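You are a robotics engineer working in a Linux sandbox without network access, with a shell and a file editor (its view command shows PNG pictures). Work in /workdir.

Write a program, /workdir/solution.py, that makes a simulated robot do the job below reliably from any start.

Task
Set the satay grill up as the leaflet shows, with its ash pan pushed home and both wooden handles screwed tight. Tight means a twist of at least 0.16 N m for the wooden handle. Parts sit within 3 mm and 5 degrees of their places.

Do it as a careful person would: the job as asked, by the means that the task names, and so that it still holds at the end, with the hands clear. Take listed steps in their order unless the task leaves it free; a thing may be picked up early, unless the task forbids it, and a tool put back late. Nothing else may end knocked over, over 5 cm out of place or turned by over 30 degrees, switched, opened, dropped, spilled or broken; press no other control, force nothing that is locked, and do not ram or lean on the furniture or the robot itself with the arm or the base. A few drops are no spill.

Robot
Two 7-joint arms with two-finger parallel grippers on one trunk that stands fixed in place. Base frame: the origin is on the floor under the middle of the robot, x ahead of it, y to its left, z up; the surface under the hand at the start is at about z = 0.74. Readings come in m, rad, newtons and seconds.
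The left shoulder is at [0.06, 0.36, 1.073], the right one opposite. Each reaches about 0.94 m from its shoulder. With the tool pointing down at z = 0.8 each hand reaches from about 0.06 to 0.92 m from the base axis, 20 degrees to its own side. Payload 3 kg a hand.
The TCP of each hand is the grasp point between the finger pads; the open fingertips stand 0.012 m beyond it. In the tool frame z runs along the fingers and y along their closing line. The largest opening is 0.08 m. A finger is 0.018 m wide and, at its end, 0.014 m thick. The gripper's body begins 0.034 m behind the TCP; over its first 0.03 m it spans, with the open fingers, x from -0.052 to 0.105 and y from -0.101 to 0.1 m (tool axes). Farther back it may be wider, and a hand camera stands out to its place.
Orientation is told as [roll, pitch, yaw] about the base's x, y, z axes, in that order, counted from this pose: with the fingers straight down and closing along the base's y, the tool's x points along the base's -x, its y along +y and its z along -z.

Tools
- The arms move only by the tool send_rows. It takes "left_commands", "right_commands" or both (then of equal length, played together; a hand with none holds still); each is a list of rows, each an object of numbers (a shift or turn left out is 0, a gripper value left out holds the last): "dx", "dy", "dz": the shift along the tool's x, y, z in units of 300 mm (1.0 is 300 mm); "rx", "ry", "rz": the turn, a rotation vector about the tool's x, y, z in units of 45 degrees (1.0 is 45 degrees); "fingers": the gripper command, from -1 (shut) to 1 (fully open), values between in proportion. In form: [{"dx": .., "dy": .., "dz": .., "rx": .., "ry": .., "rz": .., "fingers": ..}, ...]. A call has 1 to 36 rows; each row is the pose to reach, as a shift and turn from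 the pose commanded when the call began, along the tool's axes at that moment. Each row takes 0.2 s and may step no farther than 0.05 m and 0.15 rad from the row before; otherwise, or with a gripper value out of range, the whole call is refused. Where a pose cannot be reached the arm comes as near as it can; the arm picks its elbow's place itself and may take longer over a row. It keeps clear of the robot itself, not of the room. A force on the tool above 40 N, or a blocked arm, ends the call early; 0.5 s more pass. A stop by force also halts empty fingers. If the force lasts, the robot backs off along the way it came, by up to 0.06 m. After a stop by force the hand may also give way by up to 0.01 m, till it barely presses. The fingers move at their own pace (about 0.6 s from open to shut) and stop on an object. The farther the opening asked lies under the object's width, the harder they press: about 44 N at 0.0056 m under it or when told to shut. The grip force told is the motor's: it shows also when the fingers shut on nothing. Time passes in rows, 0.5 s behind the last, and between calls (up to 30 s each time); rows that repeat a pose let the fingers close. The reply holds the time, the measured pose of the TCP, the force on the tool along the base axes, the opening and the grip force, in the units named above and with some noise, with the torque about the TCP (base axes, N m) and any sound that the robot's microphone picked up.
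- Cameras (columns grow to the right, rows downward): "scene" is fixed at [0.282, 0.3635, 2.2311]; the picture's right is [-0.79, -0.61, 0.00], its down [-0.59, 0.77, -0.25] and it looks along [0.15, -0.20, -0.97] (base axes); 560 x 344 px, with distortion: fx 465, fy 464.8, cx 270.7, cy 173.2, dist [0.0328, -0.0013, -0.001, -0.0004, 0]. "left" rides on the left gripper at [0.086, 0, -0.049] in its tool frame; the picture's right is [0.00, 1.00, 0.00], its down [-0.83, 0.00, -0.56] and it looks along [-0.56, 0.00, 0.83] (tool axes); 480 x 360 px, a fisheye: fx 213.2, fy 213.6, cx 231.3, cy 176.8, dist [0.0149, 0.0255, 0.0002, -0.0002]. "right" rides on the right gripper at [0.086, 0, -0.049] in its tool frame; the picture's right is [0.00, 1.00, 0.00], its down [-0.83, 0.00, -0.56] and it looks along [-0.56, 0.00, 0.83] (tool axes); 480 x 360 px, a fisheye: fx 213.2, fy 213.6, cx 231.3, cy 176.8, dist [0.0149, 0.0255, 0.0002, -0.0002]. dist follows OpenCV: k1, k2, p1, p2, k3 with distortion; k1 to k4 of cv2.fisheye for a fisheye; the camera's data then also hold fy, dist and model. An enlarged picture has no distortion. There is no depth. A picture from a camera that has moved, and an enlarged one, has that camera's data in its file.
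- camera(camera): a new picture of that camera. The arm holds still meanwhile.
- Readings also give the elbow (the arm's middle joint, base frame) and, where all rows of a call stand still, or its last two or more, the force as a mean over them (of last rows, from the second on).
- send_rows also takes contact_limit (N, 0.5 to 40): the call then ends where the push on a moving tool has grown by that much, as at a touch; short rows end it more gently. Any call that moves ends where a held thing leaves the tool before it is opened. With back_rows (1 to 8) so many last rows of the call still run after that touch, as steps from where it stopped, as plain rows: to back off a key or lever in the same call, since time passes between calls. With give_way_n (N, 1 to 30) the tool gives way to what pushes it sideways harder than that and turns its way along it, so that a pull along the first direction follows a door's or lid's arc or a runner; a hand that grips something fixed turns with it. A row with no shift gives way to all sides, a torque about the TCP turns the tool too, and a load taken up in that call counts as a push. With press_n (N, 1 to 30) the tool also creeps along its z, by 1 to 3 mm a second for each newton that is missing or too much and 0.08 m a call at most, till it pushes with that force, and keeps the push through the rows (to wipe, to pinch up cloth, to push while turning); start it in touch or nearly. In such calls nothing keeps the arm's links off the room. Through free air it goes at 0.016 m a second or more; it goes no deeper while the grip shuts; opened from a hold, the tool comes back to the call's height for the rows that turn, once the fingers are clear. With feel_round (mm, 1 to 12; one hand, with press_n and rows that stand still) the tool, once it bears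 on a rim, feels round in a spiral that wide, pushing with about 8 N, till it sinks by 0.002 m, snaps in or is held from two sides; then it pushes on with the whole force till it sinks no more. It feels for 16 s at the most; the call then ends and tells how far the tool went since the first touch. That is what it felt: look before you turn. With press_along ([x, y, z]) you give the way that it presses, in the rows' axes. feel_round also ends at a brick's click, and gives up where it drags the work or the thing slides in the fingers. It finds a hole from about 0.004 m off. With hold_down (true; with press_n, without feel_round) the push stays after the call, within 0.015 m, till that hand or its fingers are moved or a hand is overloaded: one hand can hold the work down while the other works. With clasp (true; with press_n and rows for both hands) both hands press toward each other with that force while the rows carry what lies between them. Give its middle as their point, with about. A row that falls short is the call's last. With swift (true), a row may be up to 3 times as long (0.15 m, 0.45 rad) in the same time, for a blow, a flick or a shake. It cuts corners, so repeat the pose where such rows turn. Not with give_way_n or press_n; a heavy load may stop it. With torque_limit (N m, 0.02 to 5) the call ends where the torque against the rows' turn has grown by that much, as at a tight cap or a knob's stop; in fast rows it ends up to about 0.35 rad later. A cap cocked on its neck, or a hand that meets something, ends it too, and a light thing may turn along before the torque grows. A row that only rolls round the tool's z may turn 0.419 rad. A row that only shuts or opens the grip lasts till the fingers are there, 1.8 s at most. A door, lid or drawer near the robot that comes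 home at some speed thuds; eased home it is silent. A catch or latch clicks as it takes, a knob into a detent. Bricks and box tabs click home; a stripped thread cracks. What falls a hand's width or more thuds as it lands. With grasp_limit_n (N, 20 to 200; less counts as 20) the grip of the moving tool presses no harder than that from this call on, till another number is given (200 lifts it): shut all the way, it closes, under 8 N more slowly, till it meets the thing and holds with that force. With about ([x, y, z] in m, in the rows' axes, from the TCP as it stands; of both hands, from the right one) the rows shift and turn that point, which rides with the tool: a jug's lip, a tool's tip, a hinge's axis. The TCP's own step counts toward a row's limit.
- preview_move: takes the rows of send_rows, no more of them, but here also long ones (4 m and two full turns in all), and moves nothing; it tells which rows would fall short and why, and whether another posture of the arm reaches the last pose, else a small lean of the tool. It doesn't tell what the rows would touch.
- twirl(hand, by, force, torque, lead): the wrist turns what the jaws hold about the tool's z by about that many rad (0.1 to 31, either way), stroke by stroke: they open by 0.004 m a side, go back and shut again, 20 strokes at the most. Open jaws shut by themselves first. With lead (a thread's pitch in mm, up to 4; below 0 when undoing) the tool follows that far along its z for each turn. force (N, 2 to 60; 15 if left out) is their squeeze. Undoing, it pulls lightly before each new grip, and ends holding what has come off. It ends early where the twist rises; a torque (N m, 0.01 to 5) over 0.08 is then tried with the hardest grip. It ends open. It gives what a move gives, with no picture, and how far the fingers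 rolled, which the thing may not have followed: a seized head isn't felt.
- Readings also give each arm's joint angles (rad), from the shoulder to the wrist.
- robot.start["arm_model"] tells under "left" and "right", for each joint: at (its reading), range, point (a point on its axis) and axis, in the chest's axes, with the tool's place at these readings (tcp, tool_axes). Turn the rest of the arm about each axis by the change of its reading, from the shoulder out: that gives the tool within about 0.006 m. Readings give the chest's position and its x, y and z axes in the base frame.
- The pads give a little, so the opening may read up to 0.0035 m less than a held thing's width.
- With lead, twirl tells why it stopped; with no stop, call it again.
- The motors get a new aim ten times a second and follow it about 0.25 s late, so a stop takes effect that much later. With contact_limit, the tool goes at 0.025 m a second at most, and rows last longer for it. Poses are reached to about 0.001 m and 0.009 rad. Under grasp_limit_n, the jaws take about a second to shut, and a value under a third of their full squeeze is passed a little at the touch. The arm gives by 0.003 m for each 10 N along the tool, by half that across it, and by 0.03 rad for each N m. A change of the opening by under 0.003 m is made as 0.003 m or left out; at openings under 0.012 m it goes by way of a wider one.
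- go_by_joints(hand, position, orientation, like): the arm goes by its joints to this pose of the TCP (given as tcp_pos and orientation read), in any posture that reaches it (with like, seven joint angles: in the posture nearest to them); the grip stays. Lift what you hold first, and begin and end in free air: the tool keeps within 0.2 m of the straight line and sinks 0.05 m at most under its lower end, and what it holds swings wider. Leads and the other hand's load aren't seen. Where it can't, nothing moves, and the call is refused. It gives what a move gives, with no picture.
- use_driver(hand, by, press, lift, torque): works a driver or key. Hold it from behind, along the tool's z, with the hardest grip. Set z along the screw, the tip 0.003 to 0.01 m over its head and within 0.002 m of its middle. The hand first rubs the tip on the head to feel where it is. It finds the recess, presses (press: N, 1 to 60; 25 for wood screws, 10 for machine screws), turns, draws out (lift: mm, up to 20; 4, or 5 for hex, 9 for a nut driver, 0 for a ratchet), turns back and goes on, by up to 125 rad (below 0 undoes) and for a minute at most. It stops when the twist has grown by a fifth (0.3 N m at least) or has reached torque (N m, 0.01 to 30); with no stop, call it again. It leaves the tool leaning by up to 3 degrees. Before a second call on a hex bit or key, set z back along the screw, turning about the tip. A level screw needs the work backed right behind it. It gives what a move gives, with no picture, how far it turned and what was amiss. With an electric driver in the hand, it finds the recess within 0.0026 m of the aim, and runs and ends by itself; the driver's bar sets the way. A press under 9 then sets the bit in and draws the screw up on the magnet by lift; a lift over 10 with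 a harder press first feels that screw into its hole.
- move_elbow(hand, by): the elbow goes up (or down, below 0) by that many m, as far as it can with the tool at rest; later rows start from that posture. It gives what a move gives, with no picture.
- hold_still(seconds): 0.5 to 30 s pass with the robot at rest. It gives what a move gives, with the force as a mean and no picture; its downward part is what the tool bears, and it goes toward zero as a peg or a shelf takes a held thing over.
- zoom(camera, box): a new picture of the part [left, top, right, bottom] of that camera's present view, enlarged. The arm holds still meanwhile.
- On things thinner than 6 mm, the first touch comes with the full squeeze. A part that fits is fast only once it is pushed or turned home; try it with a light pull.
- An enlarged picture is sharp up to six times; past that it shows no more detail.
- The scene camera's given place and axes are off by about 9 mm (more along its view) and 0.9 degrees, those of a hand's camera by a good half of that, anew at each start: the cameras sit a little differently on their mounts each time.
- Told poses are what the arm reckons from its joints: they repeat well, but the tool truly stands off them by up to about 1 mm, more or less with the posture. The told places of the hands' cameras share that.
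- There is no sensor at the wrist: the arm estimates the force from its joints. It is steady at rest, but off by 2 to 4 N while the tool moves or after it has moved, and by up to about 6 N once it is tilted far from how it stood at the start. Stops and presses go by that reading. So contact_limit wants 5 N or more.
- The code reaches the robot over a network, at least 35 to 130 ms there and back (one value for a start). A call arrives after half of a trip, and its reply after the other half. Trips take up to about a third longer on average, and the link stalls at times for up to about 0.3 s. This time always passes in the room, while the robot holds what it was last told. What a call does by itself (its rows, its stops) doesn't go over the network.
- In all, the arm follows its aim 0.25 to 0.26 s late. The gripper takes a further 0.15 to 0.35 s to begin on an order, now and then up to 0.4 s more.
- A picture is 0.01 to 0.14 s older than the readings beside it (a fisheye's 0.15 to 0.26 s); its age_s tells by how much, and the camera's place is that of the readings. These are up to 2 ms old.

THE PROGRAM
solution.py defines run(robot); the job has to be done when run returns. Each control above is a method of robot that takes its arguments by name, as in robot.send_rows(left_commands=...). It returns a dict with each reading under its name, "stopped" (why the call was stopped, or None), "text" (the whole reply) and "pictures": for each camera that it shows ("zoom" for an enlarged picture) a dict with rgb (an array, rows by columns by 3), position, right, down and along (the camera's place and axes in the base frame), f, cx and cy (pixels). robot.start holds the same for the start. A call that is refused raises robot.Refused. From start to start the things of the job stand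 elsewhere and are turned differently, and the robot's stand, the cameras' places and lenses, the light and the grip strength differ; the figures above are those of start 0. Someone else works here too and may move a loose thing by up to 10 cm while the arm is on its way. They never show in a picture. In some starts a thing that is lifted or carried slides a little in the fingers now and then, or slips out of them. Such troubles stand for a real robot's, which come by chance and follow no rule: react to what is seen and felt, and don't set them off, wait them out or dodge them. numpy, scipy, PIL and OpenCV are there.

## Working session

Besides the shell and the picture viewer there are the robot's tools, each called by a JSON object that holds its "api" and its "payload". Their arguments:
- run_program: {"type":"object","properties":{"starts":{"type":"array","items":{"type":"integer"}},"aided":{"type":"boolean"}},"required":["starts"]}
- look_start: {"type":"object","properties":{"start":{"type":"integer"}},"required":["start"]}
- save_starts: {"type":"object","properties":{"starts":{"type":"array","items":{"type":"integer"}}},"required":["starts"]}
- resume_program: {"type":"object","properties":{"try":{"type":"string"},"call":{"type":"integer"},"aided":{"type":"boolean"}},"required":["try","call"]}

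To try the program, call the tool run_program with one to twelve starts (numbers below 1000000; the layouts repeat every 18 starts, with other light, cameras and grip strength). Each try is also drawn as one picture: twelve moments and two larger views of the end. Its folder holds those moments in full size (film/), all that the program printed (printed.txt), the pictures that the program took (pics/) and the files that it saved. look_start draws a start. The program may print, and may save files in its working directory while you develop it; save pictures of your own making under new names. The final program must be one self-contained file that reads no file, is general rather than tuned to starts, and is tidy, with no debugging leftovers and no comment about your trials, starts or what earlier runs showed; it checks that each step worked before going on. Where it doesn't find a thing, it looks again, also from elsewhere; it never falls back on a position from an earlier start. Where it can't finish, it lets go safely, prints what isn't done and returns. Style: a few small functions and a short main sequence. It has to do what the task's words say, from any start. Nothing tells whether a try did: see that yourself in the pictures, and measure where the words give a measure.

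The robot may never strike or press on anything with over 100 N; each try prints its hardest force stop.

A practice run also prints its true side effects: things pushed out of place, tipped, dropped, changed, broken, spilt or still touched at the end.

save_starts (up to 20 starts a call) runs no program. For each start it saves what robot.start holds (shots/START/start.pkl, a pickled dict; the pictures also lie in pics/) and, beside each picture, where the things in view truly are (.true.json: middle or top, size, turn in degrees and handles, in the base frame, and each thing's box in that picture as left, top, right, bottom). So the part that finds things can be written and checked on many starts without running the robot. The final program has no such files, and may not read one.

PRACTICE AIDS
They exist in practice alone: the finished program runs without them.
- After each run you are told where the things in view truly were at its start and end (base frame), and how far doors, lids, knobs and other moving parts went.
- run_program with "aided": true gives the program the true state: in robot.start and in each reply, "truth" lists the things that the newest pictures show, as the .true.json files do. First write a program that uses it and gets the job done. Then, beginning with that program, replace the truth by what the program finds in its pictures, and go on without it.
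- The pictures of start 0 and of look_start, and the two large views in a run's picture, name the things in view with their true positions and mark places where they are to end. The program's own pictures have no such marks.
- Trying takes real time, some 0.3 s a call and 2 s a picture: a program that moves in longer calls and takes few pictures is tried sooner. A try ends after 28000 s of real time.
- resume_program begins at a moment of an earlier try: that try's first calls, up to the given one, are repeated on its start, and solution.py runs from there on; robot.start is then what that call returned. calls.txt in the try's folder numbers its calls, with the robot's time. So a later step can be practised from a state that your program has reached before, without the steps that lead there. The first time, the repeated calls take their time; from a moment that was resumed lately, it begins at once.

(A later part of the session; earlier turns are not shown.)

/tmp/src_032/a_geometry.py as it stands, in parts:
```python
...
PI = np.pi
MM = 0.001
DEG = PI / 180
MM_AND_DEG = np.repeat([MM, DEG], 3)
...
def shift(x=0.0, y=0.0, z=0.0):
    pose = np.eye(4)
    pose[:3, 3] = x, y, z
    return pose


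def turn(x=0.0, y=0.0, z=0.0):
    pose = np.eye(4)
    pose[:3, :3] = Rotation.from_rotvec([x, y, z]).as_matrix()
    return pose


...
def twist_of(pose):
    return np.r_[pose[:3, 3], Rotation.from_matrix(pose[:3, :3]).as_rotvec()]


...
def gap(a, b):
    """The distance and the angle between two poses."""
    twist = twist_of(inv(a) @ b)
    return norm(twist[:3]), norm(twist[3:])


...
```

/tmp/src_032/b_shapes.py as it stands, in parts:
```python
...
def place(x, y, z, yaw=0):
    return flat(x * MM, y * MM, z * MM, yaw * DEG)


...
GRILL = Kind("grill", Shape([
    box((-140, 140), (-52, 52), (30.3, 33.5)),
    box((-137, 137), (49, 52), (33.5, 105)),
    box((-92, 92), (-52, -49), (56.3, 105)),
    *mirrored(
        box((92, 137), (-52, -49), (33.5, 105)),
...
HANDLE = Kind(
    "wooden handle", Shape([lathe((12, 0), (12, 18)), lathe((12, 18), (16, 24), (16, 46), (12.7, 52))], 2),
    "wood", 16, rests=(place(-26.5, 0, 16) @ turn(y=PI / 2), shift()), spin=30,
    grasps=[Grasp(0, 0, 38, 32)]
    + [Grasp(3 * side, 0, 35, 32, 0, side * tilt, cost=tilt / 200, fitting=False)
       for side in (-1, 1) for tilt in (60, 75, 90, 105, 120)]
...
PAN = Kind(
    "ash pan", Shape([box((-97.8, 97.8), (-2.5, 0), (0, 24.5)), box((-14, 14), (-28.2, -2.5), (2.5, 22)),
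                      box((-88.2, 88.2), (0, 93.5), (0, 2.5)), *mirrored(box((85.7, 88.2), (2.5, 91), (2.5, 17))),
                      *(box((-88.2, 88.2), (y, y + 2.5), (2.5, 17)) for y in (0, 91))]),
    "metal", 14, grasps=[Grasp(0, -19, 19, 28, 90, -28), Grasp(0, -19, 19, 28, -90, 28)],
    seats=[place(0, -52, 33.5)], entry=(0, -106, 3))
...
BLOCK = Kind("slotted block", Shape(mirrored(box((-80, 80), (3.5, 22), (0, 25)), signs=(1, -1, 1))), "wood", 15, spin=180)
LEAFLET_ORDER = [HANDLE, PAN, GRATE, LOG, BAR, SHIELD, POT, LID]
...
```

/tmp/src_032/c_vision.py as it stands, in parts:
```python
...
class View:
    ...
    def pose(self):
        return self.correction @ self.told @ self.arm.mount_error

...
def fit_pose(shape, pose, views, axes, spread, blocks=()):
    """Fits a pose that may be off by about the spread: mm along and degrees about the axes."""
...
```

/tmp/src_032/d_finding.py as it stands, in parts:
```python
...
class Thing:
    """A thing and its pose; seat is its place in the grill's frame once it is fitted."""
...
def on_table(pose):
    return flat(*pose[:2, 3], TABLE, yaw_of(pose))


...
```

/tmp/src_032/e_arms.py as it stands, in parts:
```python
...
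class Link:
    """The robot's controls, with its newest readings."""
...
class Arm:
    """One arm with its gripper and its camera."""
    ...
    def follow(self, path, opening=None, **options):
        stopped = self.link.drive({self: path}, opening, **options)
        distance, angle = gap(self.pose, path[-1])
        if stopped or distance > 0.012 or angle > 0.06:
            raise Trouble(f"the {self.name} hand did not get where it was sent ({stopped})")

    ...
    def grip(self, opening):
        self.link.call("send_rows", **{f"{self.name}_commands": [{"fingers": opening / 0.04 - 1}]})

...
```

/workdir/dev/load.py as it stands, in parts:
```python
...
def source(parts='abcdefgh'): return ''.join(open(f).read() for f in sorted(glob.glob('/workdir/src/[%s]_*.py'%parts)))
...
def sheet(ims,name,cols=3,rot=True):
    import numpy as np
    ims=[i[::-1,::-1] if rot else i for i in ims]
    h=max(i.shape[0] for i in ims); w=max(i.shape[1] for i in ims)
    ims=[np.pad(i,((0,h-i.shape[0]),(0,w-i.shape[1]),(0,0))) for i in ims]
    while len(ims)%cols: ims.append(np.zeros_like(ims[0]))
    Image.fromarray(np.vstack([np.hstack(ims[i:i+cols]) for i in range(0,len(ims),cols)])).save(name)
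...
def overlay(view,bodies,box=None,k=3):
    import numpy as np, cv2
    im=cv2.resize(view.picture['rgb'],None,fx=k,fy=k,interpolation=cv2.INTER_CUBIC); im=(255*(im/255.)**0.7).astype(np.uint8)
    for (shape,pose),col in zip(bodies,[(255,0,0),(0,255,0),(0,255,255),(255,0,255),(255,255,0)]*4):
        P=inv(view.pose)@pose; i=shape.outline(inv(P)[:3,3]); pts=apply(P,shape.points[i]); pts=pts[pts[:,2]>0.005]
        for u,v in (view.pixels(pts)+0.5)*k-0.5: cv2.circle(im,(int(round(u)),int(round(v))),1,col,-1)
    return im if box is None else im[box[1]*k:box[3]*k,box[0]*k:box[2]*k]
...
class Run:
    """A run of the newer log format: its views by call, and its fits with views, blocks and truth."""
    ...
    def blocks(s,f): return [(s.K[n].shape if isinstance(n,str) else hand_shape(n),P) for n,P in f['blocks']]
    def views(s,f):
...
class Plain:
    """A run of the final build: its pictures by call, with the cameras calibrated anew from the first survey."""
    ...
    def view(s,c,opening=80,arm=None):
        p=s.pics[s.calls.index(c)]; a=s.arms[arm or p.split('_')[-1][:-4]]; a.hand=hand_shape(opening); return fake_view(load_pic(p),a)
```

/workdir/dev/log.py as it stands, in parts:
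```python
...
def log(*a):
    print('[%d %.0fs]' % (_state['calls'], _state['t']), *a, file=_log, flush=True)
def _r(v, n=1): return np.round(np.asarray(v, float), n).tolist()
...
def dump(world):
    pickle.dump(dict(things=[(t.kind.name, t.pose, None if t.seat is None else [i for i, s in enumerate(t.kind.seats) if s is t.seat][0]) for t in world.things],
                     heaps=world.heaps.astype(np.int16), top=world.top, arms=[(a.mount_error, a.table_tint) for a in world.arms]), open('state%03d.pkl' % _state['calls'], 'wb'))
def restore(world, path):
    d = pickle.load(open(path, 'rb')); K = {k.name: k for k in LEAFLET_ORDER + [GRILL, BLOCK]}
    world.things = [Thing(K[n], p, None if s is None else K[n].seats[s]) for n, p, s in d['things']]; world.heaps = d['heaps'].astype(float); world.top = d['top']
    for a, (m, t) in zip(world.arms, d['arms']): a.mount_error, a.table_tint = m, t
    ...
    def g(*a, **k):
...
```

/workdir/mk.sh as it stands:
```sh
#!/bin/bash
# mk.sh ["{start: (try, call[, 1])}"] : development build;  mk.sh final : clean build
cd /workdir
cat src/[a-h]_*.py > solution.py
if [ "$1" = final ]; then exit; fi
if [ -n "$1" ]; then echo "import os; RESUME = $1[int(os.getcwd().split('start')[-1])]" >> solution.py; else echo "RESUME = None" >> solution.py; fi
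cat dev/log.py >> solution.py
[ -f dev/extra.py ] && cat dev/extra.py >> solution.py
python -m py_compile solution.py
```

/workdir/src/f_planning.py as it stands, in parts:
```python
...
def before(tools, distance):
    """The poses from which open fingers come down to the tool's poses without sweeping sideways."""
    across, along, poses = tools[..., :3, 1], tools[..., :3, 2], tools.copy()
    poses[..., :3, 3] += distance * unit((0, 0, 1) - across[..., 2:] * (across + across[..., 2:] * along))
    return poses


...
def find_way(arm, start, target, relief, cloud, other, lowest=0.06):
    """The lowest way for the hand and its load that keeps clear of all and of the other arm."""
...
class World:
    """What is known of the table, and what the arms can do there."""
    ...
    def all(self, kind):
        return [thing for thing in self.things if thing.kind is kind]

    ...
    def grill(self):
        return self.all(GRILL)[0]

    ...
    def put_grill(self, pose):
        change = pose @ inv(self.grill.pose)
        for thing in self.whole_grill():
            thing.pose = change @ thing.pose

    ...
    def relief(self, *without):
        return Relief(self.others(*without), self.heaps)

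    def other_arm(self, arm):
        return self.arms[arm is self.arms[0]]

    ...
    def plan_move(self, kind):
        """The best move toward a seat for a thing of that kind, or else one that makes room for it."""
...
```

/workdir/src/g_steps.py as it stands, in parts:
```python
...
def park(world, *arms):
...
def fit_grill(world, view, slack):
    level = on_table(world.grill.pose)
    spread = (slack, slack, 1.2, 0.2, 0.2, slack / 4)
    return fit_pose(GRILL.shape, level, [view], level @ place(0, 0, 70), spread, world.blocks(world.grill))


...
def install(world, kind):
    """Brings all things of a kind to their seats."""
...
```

View /tmp/a.png

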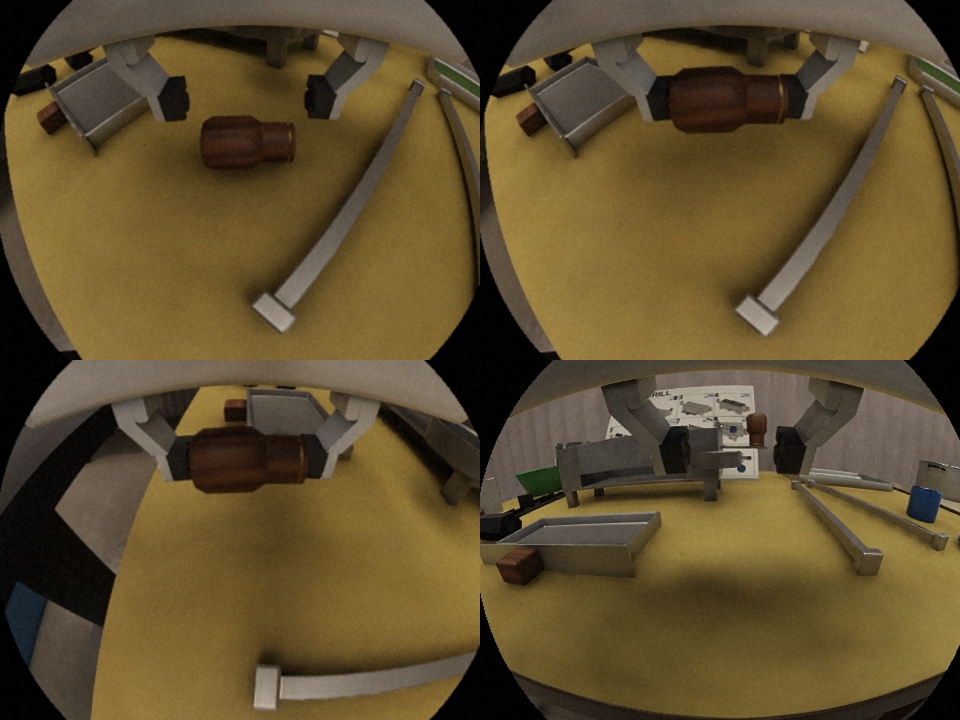

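```bash
cd /workdir; cat > solution.py <<'EOF'
def run(robot):
    for i in range(8):
        r = robot.camera(camera="right")
        print(r.get("t"), [(t["centre"], t["yaw"], t["tilt"]) for t in r.get("truth", []) if "handle" in t["name"]])
        r = robot.hold_still(seconds=2.5)
        print([l for l in r["text"].split("\n") if "heard" in l])
EOF
```

```text
(no output)
```

{"api": "resume_program", "payload": {"try": "038_start1009", "call": 90, "aided": true}}

```text
start 1009: the program ran to its end; ended at 297 s after 16 calls; force stops 0; side effects: none; picture: runs/039_start1009/film.png
truly, at the start (base frame, m): satay grill middle [0.673, 0.057, 0.798], turned -91.0 degrees; ash pan middle [0.49, 0.062, 0.752], turned -91.0 degrees; fire grate middle [0.687, 0.353, 0.757], turned 2.0 degrees; charcoal log middle [0.44, 0.264, 0.757], turned -54.0 degrees; skewer bar middle [0.603, -0.211, 0.749], turned 174.0 degrees; charcoal log middle [0.525, 0.232, 0.757], turned -95.0 degrees; skewer bar middle [0.634, -0.295, 0.749], turned 10.0 degrees; wind shield middle [0.563, 0.495, 0.788], turned -35.0 degrees; basting pot middle [0.598, -0.409, 0.764], turned -162.0 degrees; basting pot lid middle [0.48, -0.393, 0.755], turned 54.0 degrees; wooden handle middle [0.52, -0.132, 0.756], turned -51.0 degrees; wooden handle middle [0.757, -0.426, 0.756], turned -169.0 degrees; slotted block middle [0.563, 0.495, 0.753], turned -125.0 degrees
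truly, at the end (base frame, m): satay grill middle [0.673, 0.057, 0.798], turned -91.0 degrees; ash pan middle [0.49, 0.062, 0.752], turned -91.0 degrees; fire grate middle [0.687, 0.353, 0.757], turned 2.0 degrees; charcoal log middle [0.44, 0.264, 0.757], turned -54.0 degrees; skewer bar middle [0.603, -0.211, 0.749], turned 174.0 degrees; charcoal log middle [0.525, 0.232, 0.757], turned -95.0 degrees; skewer bar middle [0.634, -0.295, 0.749], turned 10.0 degrees; wind shield middle [0.563, 0.495, 0.788], turned -35.0 degrees; basting pot middle [0.598, -0.409, 0.764], turned -162.0 degrees; basting pot lid middle [0.48, -0.393, 0.755], turned 54.0 degrees; wooden handle middle [0.451, -0.099, 0.756], turned 90.0 degrees; wooden handle middle [0.697, -0.141, 0.847], turned -56.0 degrees; slotted block middle [0.563, 0.495, 0.753], turned -125.0 degrees
None [([0.451, -0.099, 0.756], 90.0, 90), ([0.697, -0.141, 0.847], -56.0, 0)]
[]
None [([0.451, -0.099, 0.756], 90.0, 90), ([0.697, -0.141, 0.847], -56.0, 0)]
[]
None [([0.451, -0.099, 0.756], 90.0, 90), ([0.697, -0.141, 0.847], -56.0, 0)]
[]
None [([0.451, -0.099, 0.756], 90.0, 90), ([0.697, -0.141, 0.847], -56.0, 0)]
[]
None [([0.451, -0.099, 0.756], 90.0, 90), ([0.697, -0.141, 0.847], -56.0, 0)]
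[]
None [([0.451, -0.099, 0.756], 90.0, 90), ([0.697, -0.141, 0.847], -56.0, 0)]
[]
None [([0.451, -0.099, 0.756], 90.0, 90), ([0.697, -0.141, 0.847], -56.0, 0)]
[]
None [([0.451, -0.099, 0.756], 90.0, 90), ([0.697, -0.141, 0.847], -56.0, 0)]
[]
```

```bash
cd /workdir; cp dev/final_032.py solution.py
```

```text
(no output)
```

```bash
cd /workdir; cat > solution.py <<'EOF'
def run(robot):
    s = robot.start
    print({k: s[k] for k in s if k.startswith("left_") or k == "t"})
    for c in ("right", "scene", "left"):
        r = robot.camera(camera=c)
        print(c, [(t["centre"], t["yaw"], t["tilt"]) for t in r.get("truth", []) if "handle" in t["name"]])
EOF
```

```text
(no output)
```

{"api": "resume_program", "payload": {"try": "038_start1009", "call": 94, "aided": true}}

```text
start 1009: the program ran to its end; ended at 291 s after 3 calls; force stops 0; side effects: grill grip0 on the floor; picture: runs/040_start1009/film.png
truly, at the start (base frame, m): satay grill middle [0.673, 0.057, 0.798], turned -91.0 degrees; ash pan middle [0.49, 0.062, 0.752], turned -91.0 degrees; fire grate middle [0.687, 0.353, 0.757], turned 2.0 degrees; charcoal log middle [0.44, 0.264, 0.757], turned -54.0 degrees; skewer bar middle [0.603, -0.211, 0.749], turned 174.0 degrees; charcoal log middle [0.525, 0.232, 0.757], turned -95.0 degrees; skewer bar middle [0.634, -0.295, 0.749], turned 10.0 degrees; wind shield middle [0.563, 0.495, 0.788], turned -35.0 degrees; basting pot middle [0.598, -0.409, 0.764], turned -162.0 degrees; basting pot lid middle [0.48, -0.393, 0.755], turned 54.0 degrees; wooden handle middle [0.52, -0.132, 0.756], turned -51.0 degrees; wooden handle middle [0.757, -0.426, 0.756], turned -169.0 degrees; slotted block middle [0.563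, 0.495, 0.753], turned -125.0 degrees
truly, at the end (base frame, m): satay grill middle [0.673, 0.057, 0.798], turned -91.0 degrees; ash pan middle [0.49, 0.062, 0.752], turned -91.0 degrees; fire grate middle [0.687, 0.353, 0.757], turned 2.0 degrees; charcoal log middle [0.44, 0.264, 0.757], turned -54.0 degrees; skewer bar middle [0.603, -0.211, 0.749], turned 174.0 degrees; charcoal log middle [0.525, 0.232, 0.757], turned -95.0 degrees; skewer bar middle [0.634, -0.295, 0.749], turned 10.0 degrees; wind shield middle [0.563, 0.495, 0.788], turned -35.0 degrees; basting pot middle [0.598, -0.409, 0.764], turned -162.0 degrees; basting pot lid middle [0.48, -0.393, 0.755], turned 54.0 degrees; wooden handle middle [0.317, -0.12, 0.481], turned 21.0 degrees; wooden handle middle [0.697, -0.141, 0.847], turned -56.0 degrees
{'t': 291.2, 'left_tcp_pos': [0.4423, -0.1, 0.8186], 'left_orientation': [0.003, -0.526, 0.0], 'left_contact_force': [1.0, -0.7, -0.3], 'left_ft_torque': [0.2, 0.19, -0.08], 'left_opening': 0.0409, 'left_grip_force': 0.0, 'left_joint angles': [-1.297, -0.799, 2.309, 2.203, 0.401, 0.162, 0.852], 'left_elbow': [0.047, 0.088, 1.254]}
right [([0.348, -0.119, 0.726], 85.0, 107), ([0.697, -0.141, 0.847], -56.0, 0)]
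scene [([0.332, -0.119, 0.635], 23.0, 107), ([0.697, -0.141, 0.847], -56.0, 0)]
left [([0.321, -0.12, 0.526], 21.0, 100), ([0.697, -0.141, 0.847], -56.0, 0)]
```

```bash
cd /workdir; cp dev/final_032.py solution.py
```

```text
(no output)
```

```bash
cd /workdir; cat > dev/extra.py <<'EOF'

def run(robot):
    world = World(Link(robot)); restore(world, '/workdir/runs/038_start1009/state090.pkl')
    move = world.plan_move(HANDLE); arm = move.arm
    park(world, world.other_arm(arm)); arm.grip(move.grasp.opening * MM)
    target = before(move.start @ move.grasp.taking, 0.06)
    path = find_way(arm, arm.pose, target, world.relief(), arm.cloud, world.other_arm(arm).balls, 0.15)
    print(arm.name, len(path), _r(target[:3, 3], 3))
    stops = [len(path) - k for k in (16, 12, 9, 7, 5, 4, 3, 2, 1, 0)]
    for a, b in zip([0] + stops, stops):
        arm.follow(path[a:b])
        r = robot.camera(camera='right')
        print(b, _r(arm.pose[:3, 3], 3), [t['centre'] for t in r.get('truth', []) if 'handle' in t['name']][:1])
    for i in range(3):
        robot.hold_still(seconds=0.5); r = robot.camera(camera='right')
        print([t['centre'] for t in r.get('truth', []) if 'handle' in t['name']][:1])
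EOF
./mk.sh "{1009:('038_start1009',90)}"
```

```text
(no output)
```

{"api": "resume_program", "payload": {"try": "038_start1009", "call": 90, "aided": true}}

```text
start 1009: the program ran to its end; ended at 301 s after 32 calls; force stops 0; side effects: grill grip0 on the floor; picture: runs/041_start1009/film.png
truly, at the start (base frame, m): satay grill middle [0.673, 0.057, 0.798], turned -91.0 degrees; ash pan middle [0.49, 0.062, 0.752], turned -91.0 degrees; fire grate middle [0.687, 0.353, 0.757], turned 2.0 degrees; charcoal log middle [0.44, 0.264, 0.757], turned -54.0 degrees; skewer bar middle [0.603, -0.211, 0.749], turned 174.0 degrees; charcoal log middle [0.525, 0.232, 0.757], turned -95.0 degrees; skewer bar middle [0.634, -0.295, 0.749], turned 10.0 degrees; wind shield middle [0.563, 0.495, 0.788], turned -35.0 degrees; basting pot middle [0.598, -0.409, 0.764], turned -162.0 degrees; basting pot lid middle [0.48, -0.393, 0.755], turned 54.0 degrees; wooden handle middle [0.52, -0.132, 0.756], turned -51.0 degrees; wooden handle middle [0.757, -0.426, 0.756], turned -169.0 degrees; slotted block middle [0.563, 0.495, 0.753], turned -125.0 degrees
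truly, at the end (base frame, m): satay grill middle [0.673, 0.057, 0.798], turned -91.0 degrees; ash pan middle [0.49, 0.062, 0.752], turned -91.0 degrees; fire grate middle [0.687, 0.353, 0.757], turned 2.0 degrees; charcoal log middle [0.44, 0.264, 0.757], turned -54.0 degrees; skewer bar middle [0.603, -0.211, 0.749], turned 174.0 degrees; charcoal log middle [0.525, 0.232, 0.757], turned -95.0 degrees; skewer bar middle [0.634, -0.295, 0.749], turned 10.0 degrees; wind shield middle [0.563, 0.495, 0.788], turned -35.0 degrees; basting pot middle [0.598, -0.409, 0.764], turned -162.0 degrees; basting pot lid middle [0.48, -0.393, 0.755], turned 54.0 degrees; wooden handle middle [0.086, -0.376, 0.016], turned 41.0 degrees; wooden handle middle [0.697, -0.141, 0.847], turned -56.0 degrees
left 28 [0.442, -0.1, 0.819]
12 [0.462, 0.298, 0.971] [[0.451, -0.099, 0.756]]
16 [0.456, 0.166, 0.945] [[0.451, -0.099, 0.756]]
19 [0.449, 0.066, 0.925] [[0.451, -0.099, 0.756]]
21 [0.447, -0.002, 0.911] [[0.451, -0.099, 0.756]]
23 [0.444, -0.067, 0.897] [[0.451, -0.099, 0.756]]
24 [0.441, -0.1, 0.89] [[0.451, -0.099, 0.756]]
25 [0.441, -0.1, 0.89] [[0.451, -0.099, 0.756]]
26 [0.442, -0.1, 0.866] [[0.451, -0.099, 0.756]]
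27 [0.442, -0.1, 0.843] [[0.371, -0.119, 0.756]]
28 [0.441, -0.099, 0.819] [[0.254, -0.315, 0.041]]
[[0.138, -0.331, 0.016]]
[[0.093, -0.37, 0.016]]
[[0.086, -0.376, 0.016]]
```

```bash
cd /workdir; cp dev/final_032.py solution.py
```

```text
(no output)
```

```bash
cd /workdir; sed -n 122,142p runs/032_start1009/calls.txt | tr '\n' ';'; python - <<'EOF'
exec(open('/workdir/dev/load.py').read()); exec(source('abcdefg'))
d=pickle.load(open('/workdir/runs/038_start1009/state090.pkl','rb'))
G=d['things'][0][1]
T=[]
for n,p,s in d['things']:
    if n=='wooden handle' and s is None:
        used=[x[2] for x in d['things'] if x[0]==n and x[2] is not None][0]; s=1-used; p=G@HANDLE.seats[s]
    T.append((n,p,s))
d['things']=T; print([(n,s) for n,p,s in T])
pickle.dump(d,open('/workdir/runs/038_start1009/state132.pkl','wb'))
EOF
```

```text
122 333.5 s zoom;123 335.1 s send_rows;124 336.1 s send_rows;125 338.1 s send_rows;126 339.2 s send_rows;127 340.2 s send_rows;128 415.7 s twirl;129 417.6 s send_rows;130 417.7 s camera;131 417.8 s zoom;132 423.0 s send_rows;133 424.3 s send_rows;134 426.0 s send_rows;135 432.1 s send_rows;136 432.1 s camera;137 434.2 s send_rows;138 435.1 s send_rows;139 436.2 s send_rows;140 436.2 s camera;141 438.7 s send_rows;142 439.9 s send_rows;[('grill', None), ('fire grate', None), ('ash pan', None), ('charcoal log', None), ('charcoal log', None), ('basting pot', None), ('pot lid', None), ('wooden handle', 1), ('wooden handle', 0), ('skewer bar', None), ('skewer bar', None), ('slotted block', None), ('wind shield', None)]
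```

```bash
cd /workdir; cat > dev/extra.py <<'EOF'

_refit_load = refit_load
def refit_load(world, arm, views):
    try: _refit_load(world, arm, views)
    except Trouble as e: log('refit_load trouble', e); raise
    log('   in grill', _r(twist_of(inv(world.grill.pose @ arm.load.kind.seats[0]) @ arm.load.pose) / MM_AND_DEG))
_feel = Arm.feel
def feel(self, target, within):
    r = _feel(self, target, within); log('   feel', r, _r(gap(self.pose, target)[0] / MM)); return r
Arm.feel = feel
def run(robot):
    world = World(Link(robot)); restore(world, '/workdir/runs/038_start1009/state132.pkl')
    try:
        install(world, PAN)
        pan = world.all(PAN)[0]
        log('SECOND ROUND: the pan is taken as loose in its slot')
        pan.seat = None
        install(world, PAN)
    except Exception: log(traceback.format_exc())
    pickle.dump(_state.get('fits'), open('fits.pkl', 'wb'))
EOF
./mk.sh "{1009:('038_start1009',132)}"
```

```text
(no output)
```

{"api": "resume_program", "payload": {"try": "032_start1009", "call": 131, "aided": true}}

```text
start 1009: the program ran to its end; ended at 502 s after 55 calls; force stops 0; side effects: none; picture: runs/042_start1009/film.png
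truly, at the start (base frame, m): satay grill middle [0.673, 0.057, 0.798], turned -91.0 degrees; ash pan middle [0.49, 0.062, 0.752], turned -91.0 degrees; fire grate middle [0.687, 0.353, 0.757], turned 2.0 degrees; charcoal log middle [0.44, 0.264, 0.757], turned -54.0 degrees; skewer bar middle [0.603, -0.211, 0.749], turned 174.0 degrees; charcoal log middle [0.525, 0.232, 0.757], turned -95.0 degrees; skewer bar middle [0.634, -0.295, 0.749], turned 10.0 degrees; wind shield middle [0.563, 0.495, 0.788], turned -35.0 degrees; basting pot middle [0.598, -0.409, 0.764], turned -162.0 degrees; basting pot lid middle [0.48, -0.393, 0.755], turned 54.0 degrees; wooden handle middle [0.52, -0.132, 0.756], turned -51.0 degrees; wooden handle middle [0.757, -0.426, 0.756], turned -169.0 degrees; slotted block middle [0.563, 0.495, 0.753], turned -125.0 degrees
truly, at the end (base frame, m): satay grill middle [0.672, 0.057, 0.798], turned -92.0 degrees; ash pan middle [0.682, 0.056, 0.786], turned -92.0 degrees; fire grate middle [0.687, 0.353, 0.757], turned 2.0 degrees; charcoal log middle [0.44, 0.264, 0.757], turned -54.0 degrees; skewer bar middle [0.603, -0.211, 0.749], turned 174.0 degrees; charcoal log middle [0.525, 0.232, 0.757], turned -95.0 degrees; skewer bar middle [0.634, -0.295, 0.749], turned 10.0 degrees; wind shield middle [0.563, 0.495, 0.788], turned -35.0 degrees; basting pot middle [0.598, -0.409, 0.764], turned -162.0 degrees; basting pot lid middle [0.48, -0.393, 0.755], turned 54.0 degrees; wooden handle middle [0.707, 0.253, 0.847], turned -106.0 degrees; wooden handle middle [0.696, -0.141, 0.847], turned -56.0 degrees; grill leaflet middle [0.941, 0.044, 0.873], turned -91.0 degrees
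```

```bash
cd /workdir; cp dev/final_032.py solution.py; cut -c1-200 runs/042_start1009/log.txt | grep -v "fit wide"
```

```text
[0 0s] INSTALL ash pan
[0 0s] PICK ash pan right grasp [1] from [0.457, 0.063, 0.74] to [0.649, 0.059, 0.775] seat dq [[-2.2, 2.0], [0.3, -0.3]]
[5 432s]    fit refit ash pan q 0.96 chg [-4.1, -0.1, 0.0, 0.0, 0.0, -0.0] err [-4.0, 0.6, 0.2] tilt 0/0.0 yaw -91.0/-90.8
[7 435s]    fit refit ash pan q 0.95 chg [0.3, 0.1, 0.0, 0.0, 0.0, -0.0] err [-3.7, 0.7, 0.2] tilt 0/0.0 yaw -91.0/-90.9
[8 437s]    feel True 1.1
[11 440s]    fit refit_load ash pan q 0.97 chg [-0.9, 0.3, 1.0, -0.1, -0.3, -0.0] err [-3.3, 1.0, 0.1] tilt 0/0.3 yaw -91.0/-90.9
[11 440s]    in grill [2.3, -196.2, -5.6, -0.3, -0.2, 0.8]
[11 440s] FIT_IN
[14 442s]    fit side grill q 0.86 chg [1.8, 2.0, 2.5, 0.1, -0.1, 0.2] err [1.6, -0.7, 2.4] tilt 0/0.2 yaw -92.0/-91.6
[14 442s]    fit own grill q 0.92 chg [-0.7, -5.7, -0.0, -0.0, -0.0, -0.1] err [-3.9, -0.0, -0.0] tilt 0/0.0 yaw -92.0/-91.6
[14 442s]    fit refit_load ash pan q 0.88 chg [-0.3, -0.1, 0.3, 0.0, -0.0, -0.0] err [-3.5, 0.6, -1.1] tilt 0/0.3 yaw -92.0/-91.7
[14 442s]    in grill [-2.1, -101.8, 4.2, -0.1, 0.3, -0.1]
[17 444s]    fit side grill q 0.81 chg [0.8, 5.8, 2.5, 0.2, -0.2, 0.1] err [1.8, -1.1, 2.4] tilt 0/0.2 yaw -92.0/-91.6
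[17 444s]    fit own grill q 0.90 chg [-0.4, -5.7, -0.3, -0.0, 0.0, -0.1] err [-3.7, -0.6, -0.2] tilt 0/0.0 yaw -92.0/-91.7
[17 444s]    fit refit_load ash pan q 0.88 chg [0.2, 0.5, -0.0, -0.1, 0.1, -0.0] err [-3.9, 0.9, -0.2] tilt 0/0.2 yaw -92.0/-91.8
[17 444s]    in grill [0.2, -106.4, 3.2, -0.0, -0.2, -0.1]
[18 446s] PUSH_HOME right
[19 453s]    send_rows {'contact_limit': 10} stopped in row 29 (right hand): the force on the tool changed by as much as was asked; the  [([-0.1, 2.7, -0.8], 0.03)]
[19 453s]    feel True 3.1
[21 453s]    fit side grill q 0.82 chg [-0.2, 5.9, 2.3, 0.2, -0.0, 0.2] err [2.2, -0.7, 2.2] tilt 0/0.2 yaw -92.0/-91.5
[21 453s]    fit own grill q 0.75 chg [-0.8, -6.5, 0.4, 0.0, -0.0, -0.2] err [-4.2, 0.4, 0.4] tilt 0/0.1 yaw -92.0/-91.7
[21 453s]    fit refit_load ash pan q 0.96 chg [0.0, 0.1, -0.3, -0.0, -0.2, 0.2] err [-3.9, 0.4, -0.2] tilt 0/0.2 yaw -92.0/-91.6
[21 453s]    in grill [-0.4, 0.0, -0.3, -0.2, 0.0, 0.0]
[25 457s]    fit side grill q 0.83 chg [0.7, 6.1, 2.5, 0.1, -0.1, 0.1] err [1.9, -0.7, 2.4] tilt 0/0.2 yaw -92.0/-91.6
[25 457s]    fit own grill q 0.85 chg [-1.3, -5.8, 0.3, -0.0, -0.0, -0.1] err [-3.7, 0.7, 0.4] tilt 0/0.1 yaw -92.0/-91.7
[25 457s]    fit check_seated ash pan q 0.96 chg [-0.2, 0.2, 0.2, -1.0, -0.1, -0.0] err [-3.4, 1.6, 0.3] tilt 0/1.1 yaw -92.0/-91.7
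[25 457s] SECOND ROUND: the pan is taken as loose in its slot
[25 457s] INSTALL ash pan
[25 457s] PICK ash pan left grasp [0] from [0.646, 0.058, 0.774] to [0.646, 0.058, 0.774] seat dq [[-1.5, 1.4], [-0.4, 0.4]]
[30 476s]    move_elbow {'hand': 'left', 'by': 0.2}  left hand out of reach, approached as far as the arm can: row 1 [([0.5, 0.5, -0.2], 0.0364)]
[31 476s]    fit refit ash pan q 0.54 chg [1.4, 0.4, -0.0, 0.0, 0.0, 0.1] err [-2.2, 1.7, 0.1] tilt 0/0.1 yaw -92.0/-91.6
[33 478s]    fit refit ash pan q 0.61 chg [-0.4, -0.3, 0.0, 0.0, -0.0, -0.0] err [-2.7, 1.4, 0.1] tilt 0/0.1 yaw -92.0/-91.6
[34 480s]    feel True 0.3
[37 485s]    fit refit_load ash pan q 0.74 chg [-2.3, 0.0, -0.2, -0.2, -0.4, 0.1] err [-0.9, 0.7, 1.5] tilt 0/0.2 yaw -92.0/-91.3
[37 485s]    in grill [-0.1, -104.1, 4.2, -1.2, 0.0, 0.4]
[37 485s] FIT_IN
[40 487s]    fit side grill q 0.81 chg [-1.1, 2.0, 0.4, -0.1, -0.0, -0.0] err [-1.8, 1.7, 0.4] tilt 0/0.1 yaw -92.0/-91.7
[40 487s]    fit own grill q 0.89 chg [1.2, 1.0, 0.5, -0.0, 0.0, -0.0] err [-0.8, 0.5, 0.5] tilt 0/0.0 yaw -92.0/-91.7
[40 487s]    fit refit_load ash pan q 0.82 chg [1.4, 0.2, 0.1, -0.0, -0.7, 0.2] err [-1.3, 0.5, 1.1] tilt 1/0.6 yaw -92.0/-92.0
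[40 487s]    in grill [-0.2, -109.5, 2.4, 0.6, 0.0, -0.3]
[44 490s]    fit side grill q 0.82 chg [-1.3, -0.8, 0.2, -0.0, -0.0, 0.0] err [-1.7, 1.8, 0.2] tilt 0/0.1 yaw -92.0/-91.7
[44 490s]    fit own grill q 0.94 chg [1.4, 1.1, 0.8, -0.0, -0.0, -0.1] err [-0.7, 0.4, 0.9] tilt 0/0.1 yaw -92.0/-91.8
[44 490s]    fit refit_load ash pan q 0.84 chg [-0.3, 0.0, -0.1, 0.0, 0.2, -0.0] err [-1.1, 0.7, 0.5] tilt 0/0.5 yaw -92.0/-91.6
[44 490s]    in grill [-0.4, -105.7, 3.1, -0.5, -0.0, 0.1]
[45 492s] PUSH_HOME left
[46 498s]    send_rows {'contact_limit': 10} stopped in row 29 (left hand): the force on the tool changed by as much as was asked; the   [([-1.9, -0.1, 0.1], 0.03)]
[46 498s]    feel True 3.1
[48 498s]    fit side grill q 0.75 chg [-1.1, -0.9, 0.3, -0.1, -0.0, 0.0] err [-1.6, 1.5, 0.3] tilt 0/0.1 yaw -92.0/-91.8
[48 498s]    fit own grill q 0.86 chg [0.7, 1.5, 0.8, 0.0, -0.0, -0.0] err [-0.3, 0.7, 0.8] tilt 0/0.0 yaw -92.0/-91.8
[48 498s]    fit refit_load ash pan q 0.88 chg [-0.8, 0.0, 0.3, -0.1, 0.1, -0.2] err [-0.2, 1.1, 1.2] tilt 1/0.1 yaw -92.0/-91.4
[48 498s]    in grill [0.5, -0.1, 0.6, -0.1, 0.1, 0.4]
[52 502s]    fit side grill q 0.78 chg [-0.9, -1.4, 0.2, -0.1, -0.0, 0.1] err [-1.7, 1.5, 0.2] tilt 0/0.1 yaw -92.0/-91.7
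[52 502s]    fit own grill q 0.90 chg [0.4, 1.6, 0.9, -0.1, 0.1, -0.1] err [-0.2, 1.1, 0.9] tilt 0/0.1 yaw -92.0/-91.8
[52 502s]    fit check_seated ash pan q 0.85 chg [0.2, -0.2, 0.2, -0.5, 0.0, 0.2] err [-0.3, 1.6, 0.9] tilt 0/0.6 yaw -92.0/-91.6
```

```bash
cd /workdir; cat > /tmp/y5.py <<'EOF'
exec(open('/workdir/dev/load.py').read()); exec(source('abcdefg'))
R=Plain('032_start1009'); W=R.world; arm=R.arms['right']; seat=PAN.seats[0]
print([np.round(twist_of(a.mount_error)/MM_AND_DEG,1) for a in W.arms])
d=pickle.load(open('/workdir/runs/038_start1009/state132.pkl','rb')); K={k.name:k for k in LEAFLET_ORDER+[GRILL,BLOCK]}
W.things=[Thing(K[n],p,None if s is None else K[n].seats[s]) for n,p,s in d['things']]
pan=W.all(PAN)[0]
own=R.view(144,28); g=PAN.grasps[1]
arm.load,arm.held=pan,inv(g.pose)
def rep(c,*a): print(c,*a,'held chg',np.round(twist_of(arm.held@g.pose)/MM_AND_DEG,1),'pan in grill',np.round(twist_of(inv(W.grill.pose@seat)@pan.pose)/MM_AND_DEG,1).tolist(),np.round(W.grill.pose[:3,3]/MM,1))
refit_load(W,arm,[own]); rep(144)
for c in (146,149,153,156,162,165,168,172):
    side=R.view(c+1,80,'left'); own=R.view(c,28)
    fs,q=fit_grill(W,side,3); W.put_grill(fs); G,q2=fit_grill(W,own,1.5); W.put_grill(G); side.correction=G@inv(fs)
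    refit_load(W,arm,[own,side]); rep(c,round(q,2),round(q2,2),np.round(twist_of(inv(fs)@G)/MM_AND_DEG,1))
    if c==153:
        sheet([overlay(own,[W.grill.body,pan.body],k=2),overlay(side,[W.grill.body,pan.body],k=2)],'/tmp/a.png',cols=2)
EOF
python /tmp/y5.py; diff <(sed -n '/^def push_home/,/^def feel_onto/p' runs/032_start1009/solution.py) <(sed -n '/^def push_home/,/^def feel_onto/p' src/g_steps.py)
```

```text
[array([ 1.6,  0.1,  1.8, -0.3,  0.4,  0.1]), array([ 1.2, -0.5, -5.1, -0.7, -0.4,  1.2])]
144 held chg [ 2.8  0.2  1.2 -0.  -0.   0. ] pan in grill [2.5, -194.6, -4.8, -0.2, -0.0, 0.8] [701.1  57.4 741.1]
146 0.86 0.89 [-0.7 -5.1 -2.2 -0.3  0.1 -0.1] held chg [ 2.9  0.   1.2 -0.1 -0.2 -0. ] pan in grill [-0.4, -102.5, 3.5, -0.0, -0.0, -0.2] [698.7  56.2 740.5]
149 0.82 0.9 [-0.7 -5.1 -1.8 -0.3  0.1 -0.1] held chg [ 2.8 -0.1  1.3 -0.1 -0.2 -0. ] pan in grill [-0.2, -106.0, 3.1, 0.1, -0.0, -0.2] [698.8  56.1 740.9]
153 0.8 0.8 [-1.4 -5.2 -1.3 -0.2 -0.  -0.2] held chg [ 2.9  0.1  1.3 -0.2 -0.3  0. ] pan in grill [-0.1, -0.0, -0.3, -0.2, -0.0, 0.0] [698.6  56.8 740.9]
156 0.85 0.9 [-0.6 -4.8 -1.9 -0.3  0.1 -0.1] held chg [ 2.9  0.1  1.1 -0.2 -0.4  0.1] pan in grill [-0.0, -104.2, 3.8, -0.3, 0.1, -0.3] [698.9  55.8 740.4]
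162 0.81 0.77 [-1.5 -5.3 -1.3 -0.2  0.  -0.2] held chg [ 2.9  0.1  1.2 -0.2 -0.4  0.2] pan in grill [0.9, -0.0, -0.3, -0.3, -0.1, 0.0] [698.5  56.8 740.9]
165 0.85 0.94 [-0.9 -5.1 -1.8 -0.3  0.1 -0.1] held chg [ 2.8  0.   1.2 -0.3 -0.5  0.2] pan in grill [0.4, -102.8, 4.6, 0.1, 0.1, -0.5] [698.7  56.1 740.4]
168 0.83 0.93 [-0.9 -5.  -2.4 -0.3  0.1 -0.1] held chg [ 2.8 -0.   1.2 -0.3 -0.4  0.2] pan in grill [1.1, -106.4, 2.7, -0.0, 0.1, 0.0] [698.9  56.3 740.3]
172 0.8 0.59 [-1.5 -2.8 -1.5 -0.2  0.  -0.2] held chg [ 4.2  0.2 -0.  -0.2 -1.9  0.2] pan in grill [2.5, -2.6, 1.1, -1.4, 0.1, 0.0] [701.4  56.6 740.7]
```

```bash
cd /workdir; cat tools/par.sh; ls -d runs/03[01]*; cat > /tmp/z3.py <<'EOF'
exec(open('/workdir/dev/load.py').read()); exec(source('abcdefg'))
for run in sys.argv[1:]:
    R=Run(run); out=[]
    own=[i for i,f in enumerate(R.fits) if f['who']=='own' and R.fits[i-1]['who']=='side' and R.fits[i-1]['call']==f['call']]
    for i in own[::2]:
        f,s=R.fits[i],R.fits[i-1]; V=R.views(f); B=R.blocks(f)
        def g(p,slack):
            level=on_table(p); return fit_pose(GRILL.shape,level,V,level@place(0,0,70),(slack,slack,1.2,0.2,0.2,slack/4),B)
        out.append(dict(call=f['call'],a=(f['pose'],f['q']),b=g(s['init'],1.5),c=g(s['pose'],3),side=s['pose'],true=f['true']))
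    pickle.dump(out,open(f'/tmp/own_{run}.pkl','wb'))
    for o in out:
        best=max((o[k] for k in 'abc'),key=lambda r:r[1])
        d={k:gap(o[k][0],best[0])[0]/MM for k in 'abc'}
        if max(d.values())>1: print(run,o['call'],{k:(round(d[k],1),round(o[k][1],2)) for k in 'abc'},'side',np.round(twist_of(inv(best[0])@o['side'])[:3]/MM,1),flush=True)
    print(run,len(out),'fits; side offset',np.round(np.median([abs(twist_of(inv(o['a'][0])@o['side'])[:3])/MM for o in out],0),1),flush=True)
EOF
time timeout 570 bash /tmp/par.sh /tmp/z3.py $(ls -d runs/030* | xargs -n1 basename | head -12)
```

```text
cd /workdir; export OMP_NUM_THREADS=1 OPENBLAS_NUM_THREADS=1; P=$1; shift; A=(); B=(); i=0; for s in "$@"; do if ((i++ % 2)); then A+=($s); else B+=($s); fi; done
(python $P "${A[@]}" > /tmp/o_c.txt 2>&1 &  python $P "${B[@]}" > /tmp/o_d.txt 2>&1; wait); cat /tmp/o_c.txt /tmp/o_d.txt | sort -n
runs/030_start216
runs/030_start217
runs/030_start218
runs/030_start219
runs/030_start221
runs/030_start223
runs/030_start224
runs/030_start226
runs/030_start227
runs/030_start228
runs/030_start232
runs/030_start233
runs/031_start217
runs/031_start234
runs/031_start237
runs/031_start238
runs/031_start240
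runs/031_start241
runs/031_start243
runs/031_start246
runs/031_start247
runs/031_start248
runs/031_start249
runs/031_start251
                                 ~~~~~~~^^^
                                 ~~~~~~~^^^
    f,s=R.fits[i],R.fits[i-1]; V=R.views(f); B=R.blocks(f)
    f,s=R.fits[i],R.fits[i-1]; V=R.views(f); B=R.blocks(f)
  File "/tmp/z3.py", line 6, in <module>
  File "/tmp/z3.py", line 6, in <module>
  File "<string>", line 90, in picture
  File "<string>", line 90, in picture
  File "<string>", line 96, in <lambda>
  File "<string>", line 96, in <lambda>
  File "<string>", line 96, in views
  File "<string>", line 96, in views
IndexError: list index out of range
IndexError: list index out of range
Traceback (most recent call last):
Traceback (most recent call last):
real	0m1.017s
user	0m1.563s
sys	0m0.164s
```

```bash
cd /workdir; for r in runs/02[0-9]* runs/03[0-2]*; do echo -n "$(basename $r):$(ls $r/pics 2>/dev/null | grep -c png) "; done; df -h /workdir | tail -1
```

```text
020_start57:0 020_start66:0 020_start69:0 020_start71:0 021_start62:0 021_start66:0 021_start69:0 022_start62:0 023_start72:0 023_start73:0 023_start75:0 023_start76:0 023_start78:0 023_start81:0 023_start84:0 023_start85:0 023_start86:0 023_start87:0 023_start88:0 023_start89:0 024_start89:0 025_start89:0 026_start89:0 027_start36:0 027_start46:0 027_start47:0 027_start52:0 028_start38:0 028_start44:0 028_start48:0 028_start53:0 029_start57:0 029_start58:0 029_start63:0 029_start68:0 030_start216:0 030_start217:0 030_start218:0 030_start219:0 030_start221:0 030_start223:0 030_start224:0 030_start226:0 030_start227:0 030_start228:0 030_start232:0 030_start233:0 031_start217:63 031_start234:38 031_start237:38 031_start238:37 031_start240:39 031_start241:39 031_start243:41 031_start246:39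 031_start247:41 031_start248:40 031_start249:45 031_start251:40 032_start1000:187 032_start1001:199 032_start1002:147 032_start1003:166 032_start1004:277 032_start1005:158 032_start1006:300 032_start1007:132 032_start1008:126 032_start1009:161 032_start1010:149 032_start1011:130 /dev/vda        252G  3.6G   78G   5% /
```

```bash
cd /workdir; sed -i 's/for i in own\[::2\]:/for i in own:/' /tmp/z3.py; time timeout 570 bash /tmp/par.sh /tmp/z3.py $(ls -d runs/031* | xargs -n1 basename) 042_start1009
```

```text
                                 ~~~~~~~^^^
    f,s=R.fits[i],R.fits[i-1]; V=R.views(f); B=R.blocks(f)
  File "/tmp/z3.py", line 6, in <module>
  File "<string>", line 94, in views
Traceback (most recent call last):
ValueError: 14 is not in list
031_start217 12 fits; side offset [0.7 2.3 1.6]
031_start234 3 fits; side offset [0.2 3.2 1.5]
031_start237 7 fits; side offset [0.4 2.3 2.6]
031_start238 6 fits; side offset [0.4 1.3 0.3]
031_start240 7 fits; side offset [3.3 2.2 2.3]
031_start241 7 fits; side offset [0.4 0.3 1.3]
031_start243 8 fits; side offset [2.3 0.3 1.2]
031_start246 6 fits; side offset [0.3 0.6 0.2]
031_start247 7 fits; side offset [0.8 0.9 1.1]
031_start248 8 fits; side offset [2.2 1.  1.6]
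031_start249 8 fits; side offset [2.8 0.4 1.6]
031_start251 50 {'a': (np.float64(2.8), 0.78), 'b': (np.float64(0.0), np.float64(0.79)), 'c': (np.float64(0.0), np.float64(0.79))} side [-3.2  3.   0.3]
031_start251 7 fits; side offset [1.  2.4 0.3]
real	0m15.048s
user	0m25.458s
sys	0m0.172s
```

```bash
cd /workdir; cat > /tmp/z4.py <<'EOF'
exec(open('/workdir/dev/load.py').read()); exec(source('abcdefg'))
rng=np.random.default_rng(1); tot={}
for run in sys.argv[1:]:
    R=Run(run)
    own=[i for i,f in enumerate(R.fits) if f['who']=='own' and R.fits[i-1]['who']=='side' and R.fits[i-1]['call']==f['call']]
    for i in own:
        f,s=R.fits[i],R.fits[i-1]; V=R.views(f); B=R.blocks(f)
        def g(p,slack):
            level=on_table(p); return fit_pose(GRILL.shape,level,V,level@place(0,0,70),(slack,slack,1.2,0.2,0.2,slack/4),B)
        ref=max(g(f['pose'],1.5),g(s['init'],1.5),key=lambda r:r[1])
        for dist in (0,3,5,7):
          for k in range(2):
            a=rng.uniform(0,2*PI); p=shift(dist*MM*np.cos(a),dist*MM*np.sin(a),0)@ref[0]@turn(z=rng.normal()*0.2*DEG)
            r={sl:g(p,sl) for sl in (1.5,3,4.5)}; r['1.5|3']=max(r[1.5],r[3],key=lambda r:r[1]); r['3>1.5']=g(r[3][0],1.5); r['1.5|4.5']=max(r[1.5],r[4.5],key=lambda r:r[1])
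            for n,x in r.items(): tot.setdefault((dist,n),[]).append(gap(x[0],ref[0])[0]/MM)
for k,v in tot.items(): v=np.array(v); print(k[0],k[1],len(v),'over1',(v>1).sum(),'over2',(v>2).sum(),'median %.2f'%np.median(v))
EOF
time timeout 570 bash /tmp/par.sh /tmp/z4.py $(ls -d runs/031* | xargs -n1 basename)
```

```text
0 1.5 74 over1 0 over2 0 median 0.01
0 1.5 98 over1 2 over2 0 median 0.01
0 1.5|3 74 over1 0 over2 0 median 0.01
0 1.5|3 98 over1 2 over2 0 median 0.01
0 1.5|4.5 74 over1 0 over2 0 median 0.01
0 1.5|4.5 98 over1 1 over2 0 median 0.01
0 3 74 over1 0 over2 0 median 0.01
0 3 98 over1 2 over2 0 median 0.01
0 3>1.5 74 over1 0 over2 0 median 0.00
0 3>1.5 98 over1 0 over2 0 median 0.00
0 4.5 74 over1 0 over2 0 median 0.01
0 4.5 98 over1 1 over2 0 median 0.00
3 1.5 74 over1 2 over2 2 median 0.06
3 1.5 98 over1 0 over2 0 median 0.06
3 1.5|3 74 over1 1 over2 1 median 0.03
3 1.5|3 98 over1 0 over2 0 median 0.04
3 1.5|4.5 74 over1 1 over2 1 median 0.02
3 1.5|4.5 98 over1 0 over2 0 median 0.03
3 3 74 over1 0 over2 0 median 0.02
3 3 98 over1 0 over2 0 median 0.02
3 3>1.5 74 over1 0 over2 0 median 0.00
3 3>1.5 98 over1 1 over2 0 median 0.00
3 4.5 74 over1 0 over2 0 median 0.01
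3 4.5 98 over1 0 over2 0 median 0.01
5 1.5 74 over1 15 over2 14 median 0.11
5 1.5 98 over1 7 over2 6 median 0.09
5 1.5|3 74 over1 1 over2 1 median 0.04
5 1.5|3 98 over1 0 over2 0 median 0.06
5 1.5|4.5 74 over1 0 over2 0 median 0.03
5 1.5|4.5 98 over1 0 over2 0 median 0.03
5 3 74 over1 0 over2 0 median 0.03
5 3 98 over1 0 over2 0 median 0.02
5 3>1.5 74 over1 0 over2 0 median 0.00
5 3>1.5 98 over1 2 over2 0 median 0.00
5 4.5 74 over1 0 over2 0 median 0.01
5 4.5 98 over1 1 over2 0 median 0.01
7 1.5 74 over1 27 over2 27 median 0.23
7 1.5 98 over1 38 over2 37 median 0.18
7 1.5|3 74 over1 0 over2 0 median 0.05
7 1.5|3 98 over1 2 over2 2 median 0.04
7 1.5|4.5 74 over1 0 over2 0 median 0.03
7 1.5|4.5 98 over1 0 over2 0 median 0.02
7 3 74 over1 0 over2 0 median 0.04
7 3 98 over1 2 over2 2 median 0.03
7 3>1.5 74 over1 0 over2 0 median 0.00
7 3>1.5 98 over1 1 over2 1 median 0.00
7 4.5 74 over1 0 over2 0 median 0.02
7 4.5 98 over1 0 over2 0 median 0.02
real	4m59.031s
user	8m7.299s
sys	0m0.700s
```

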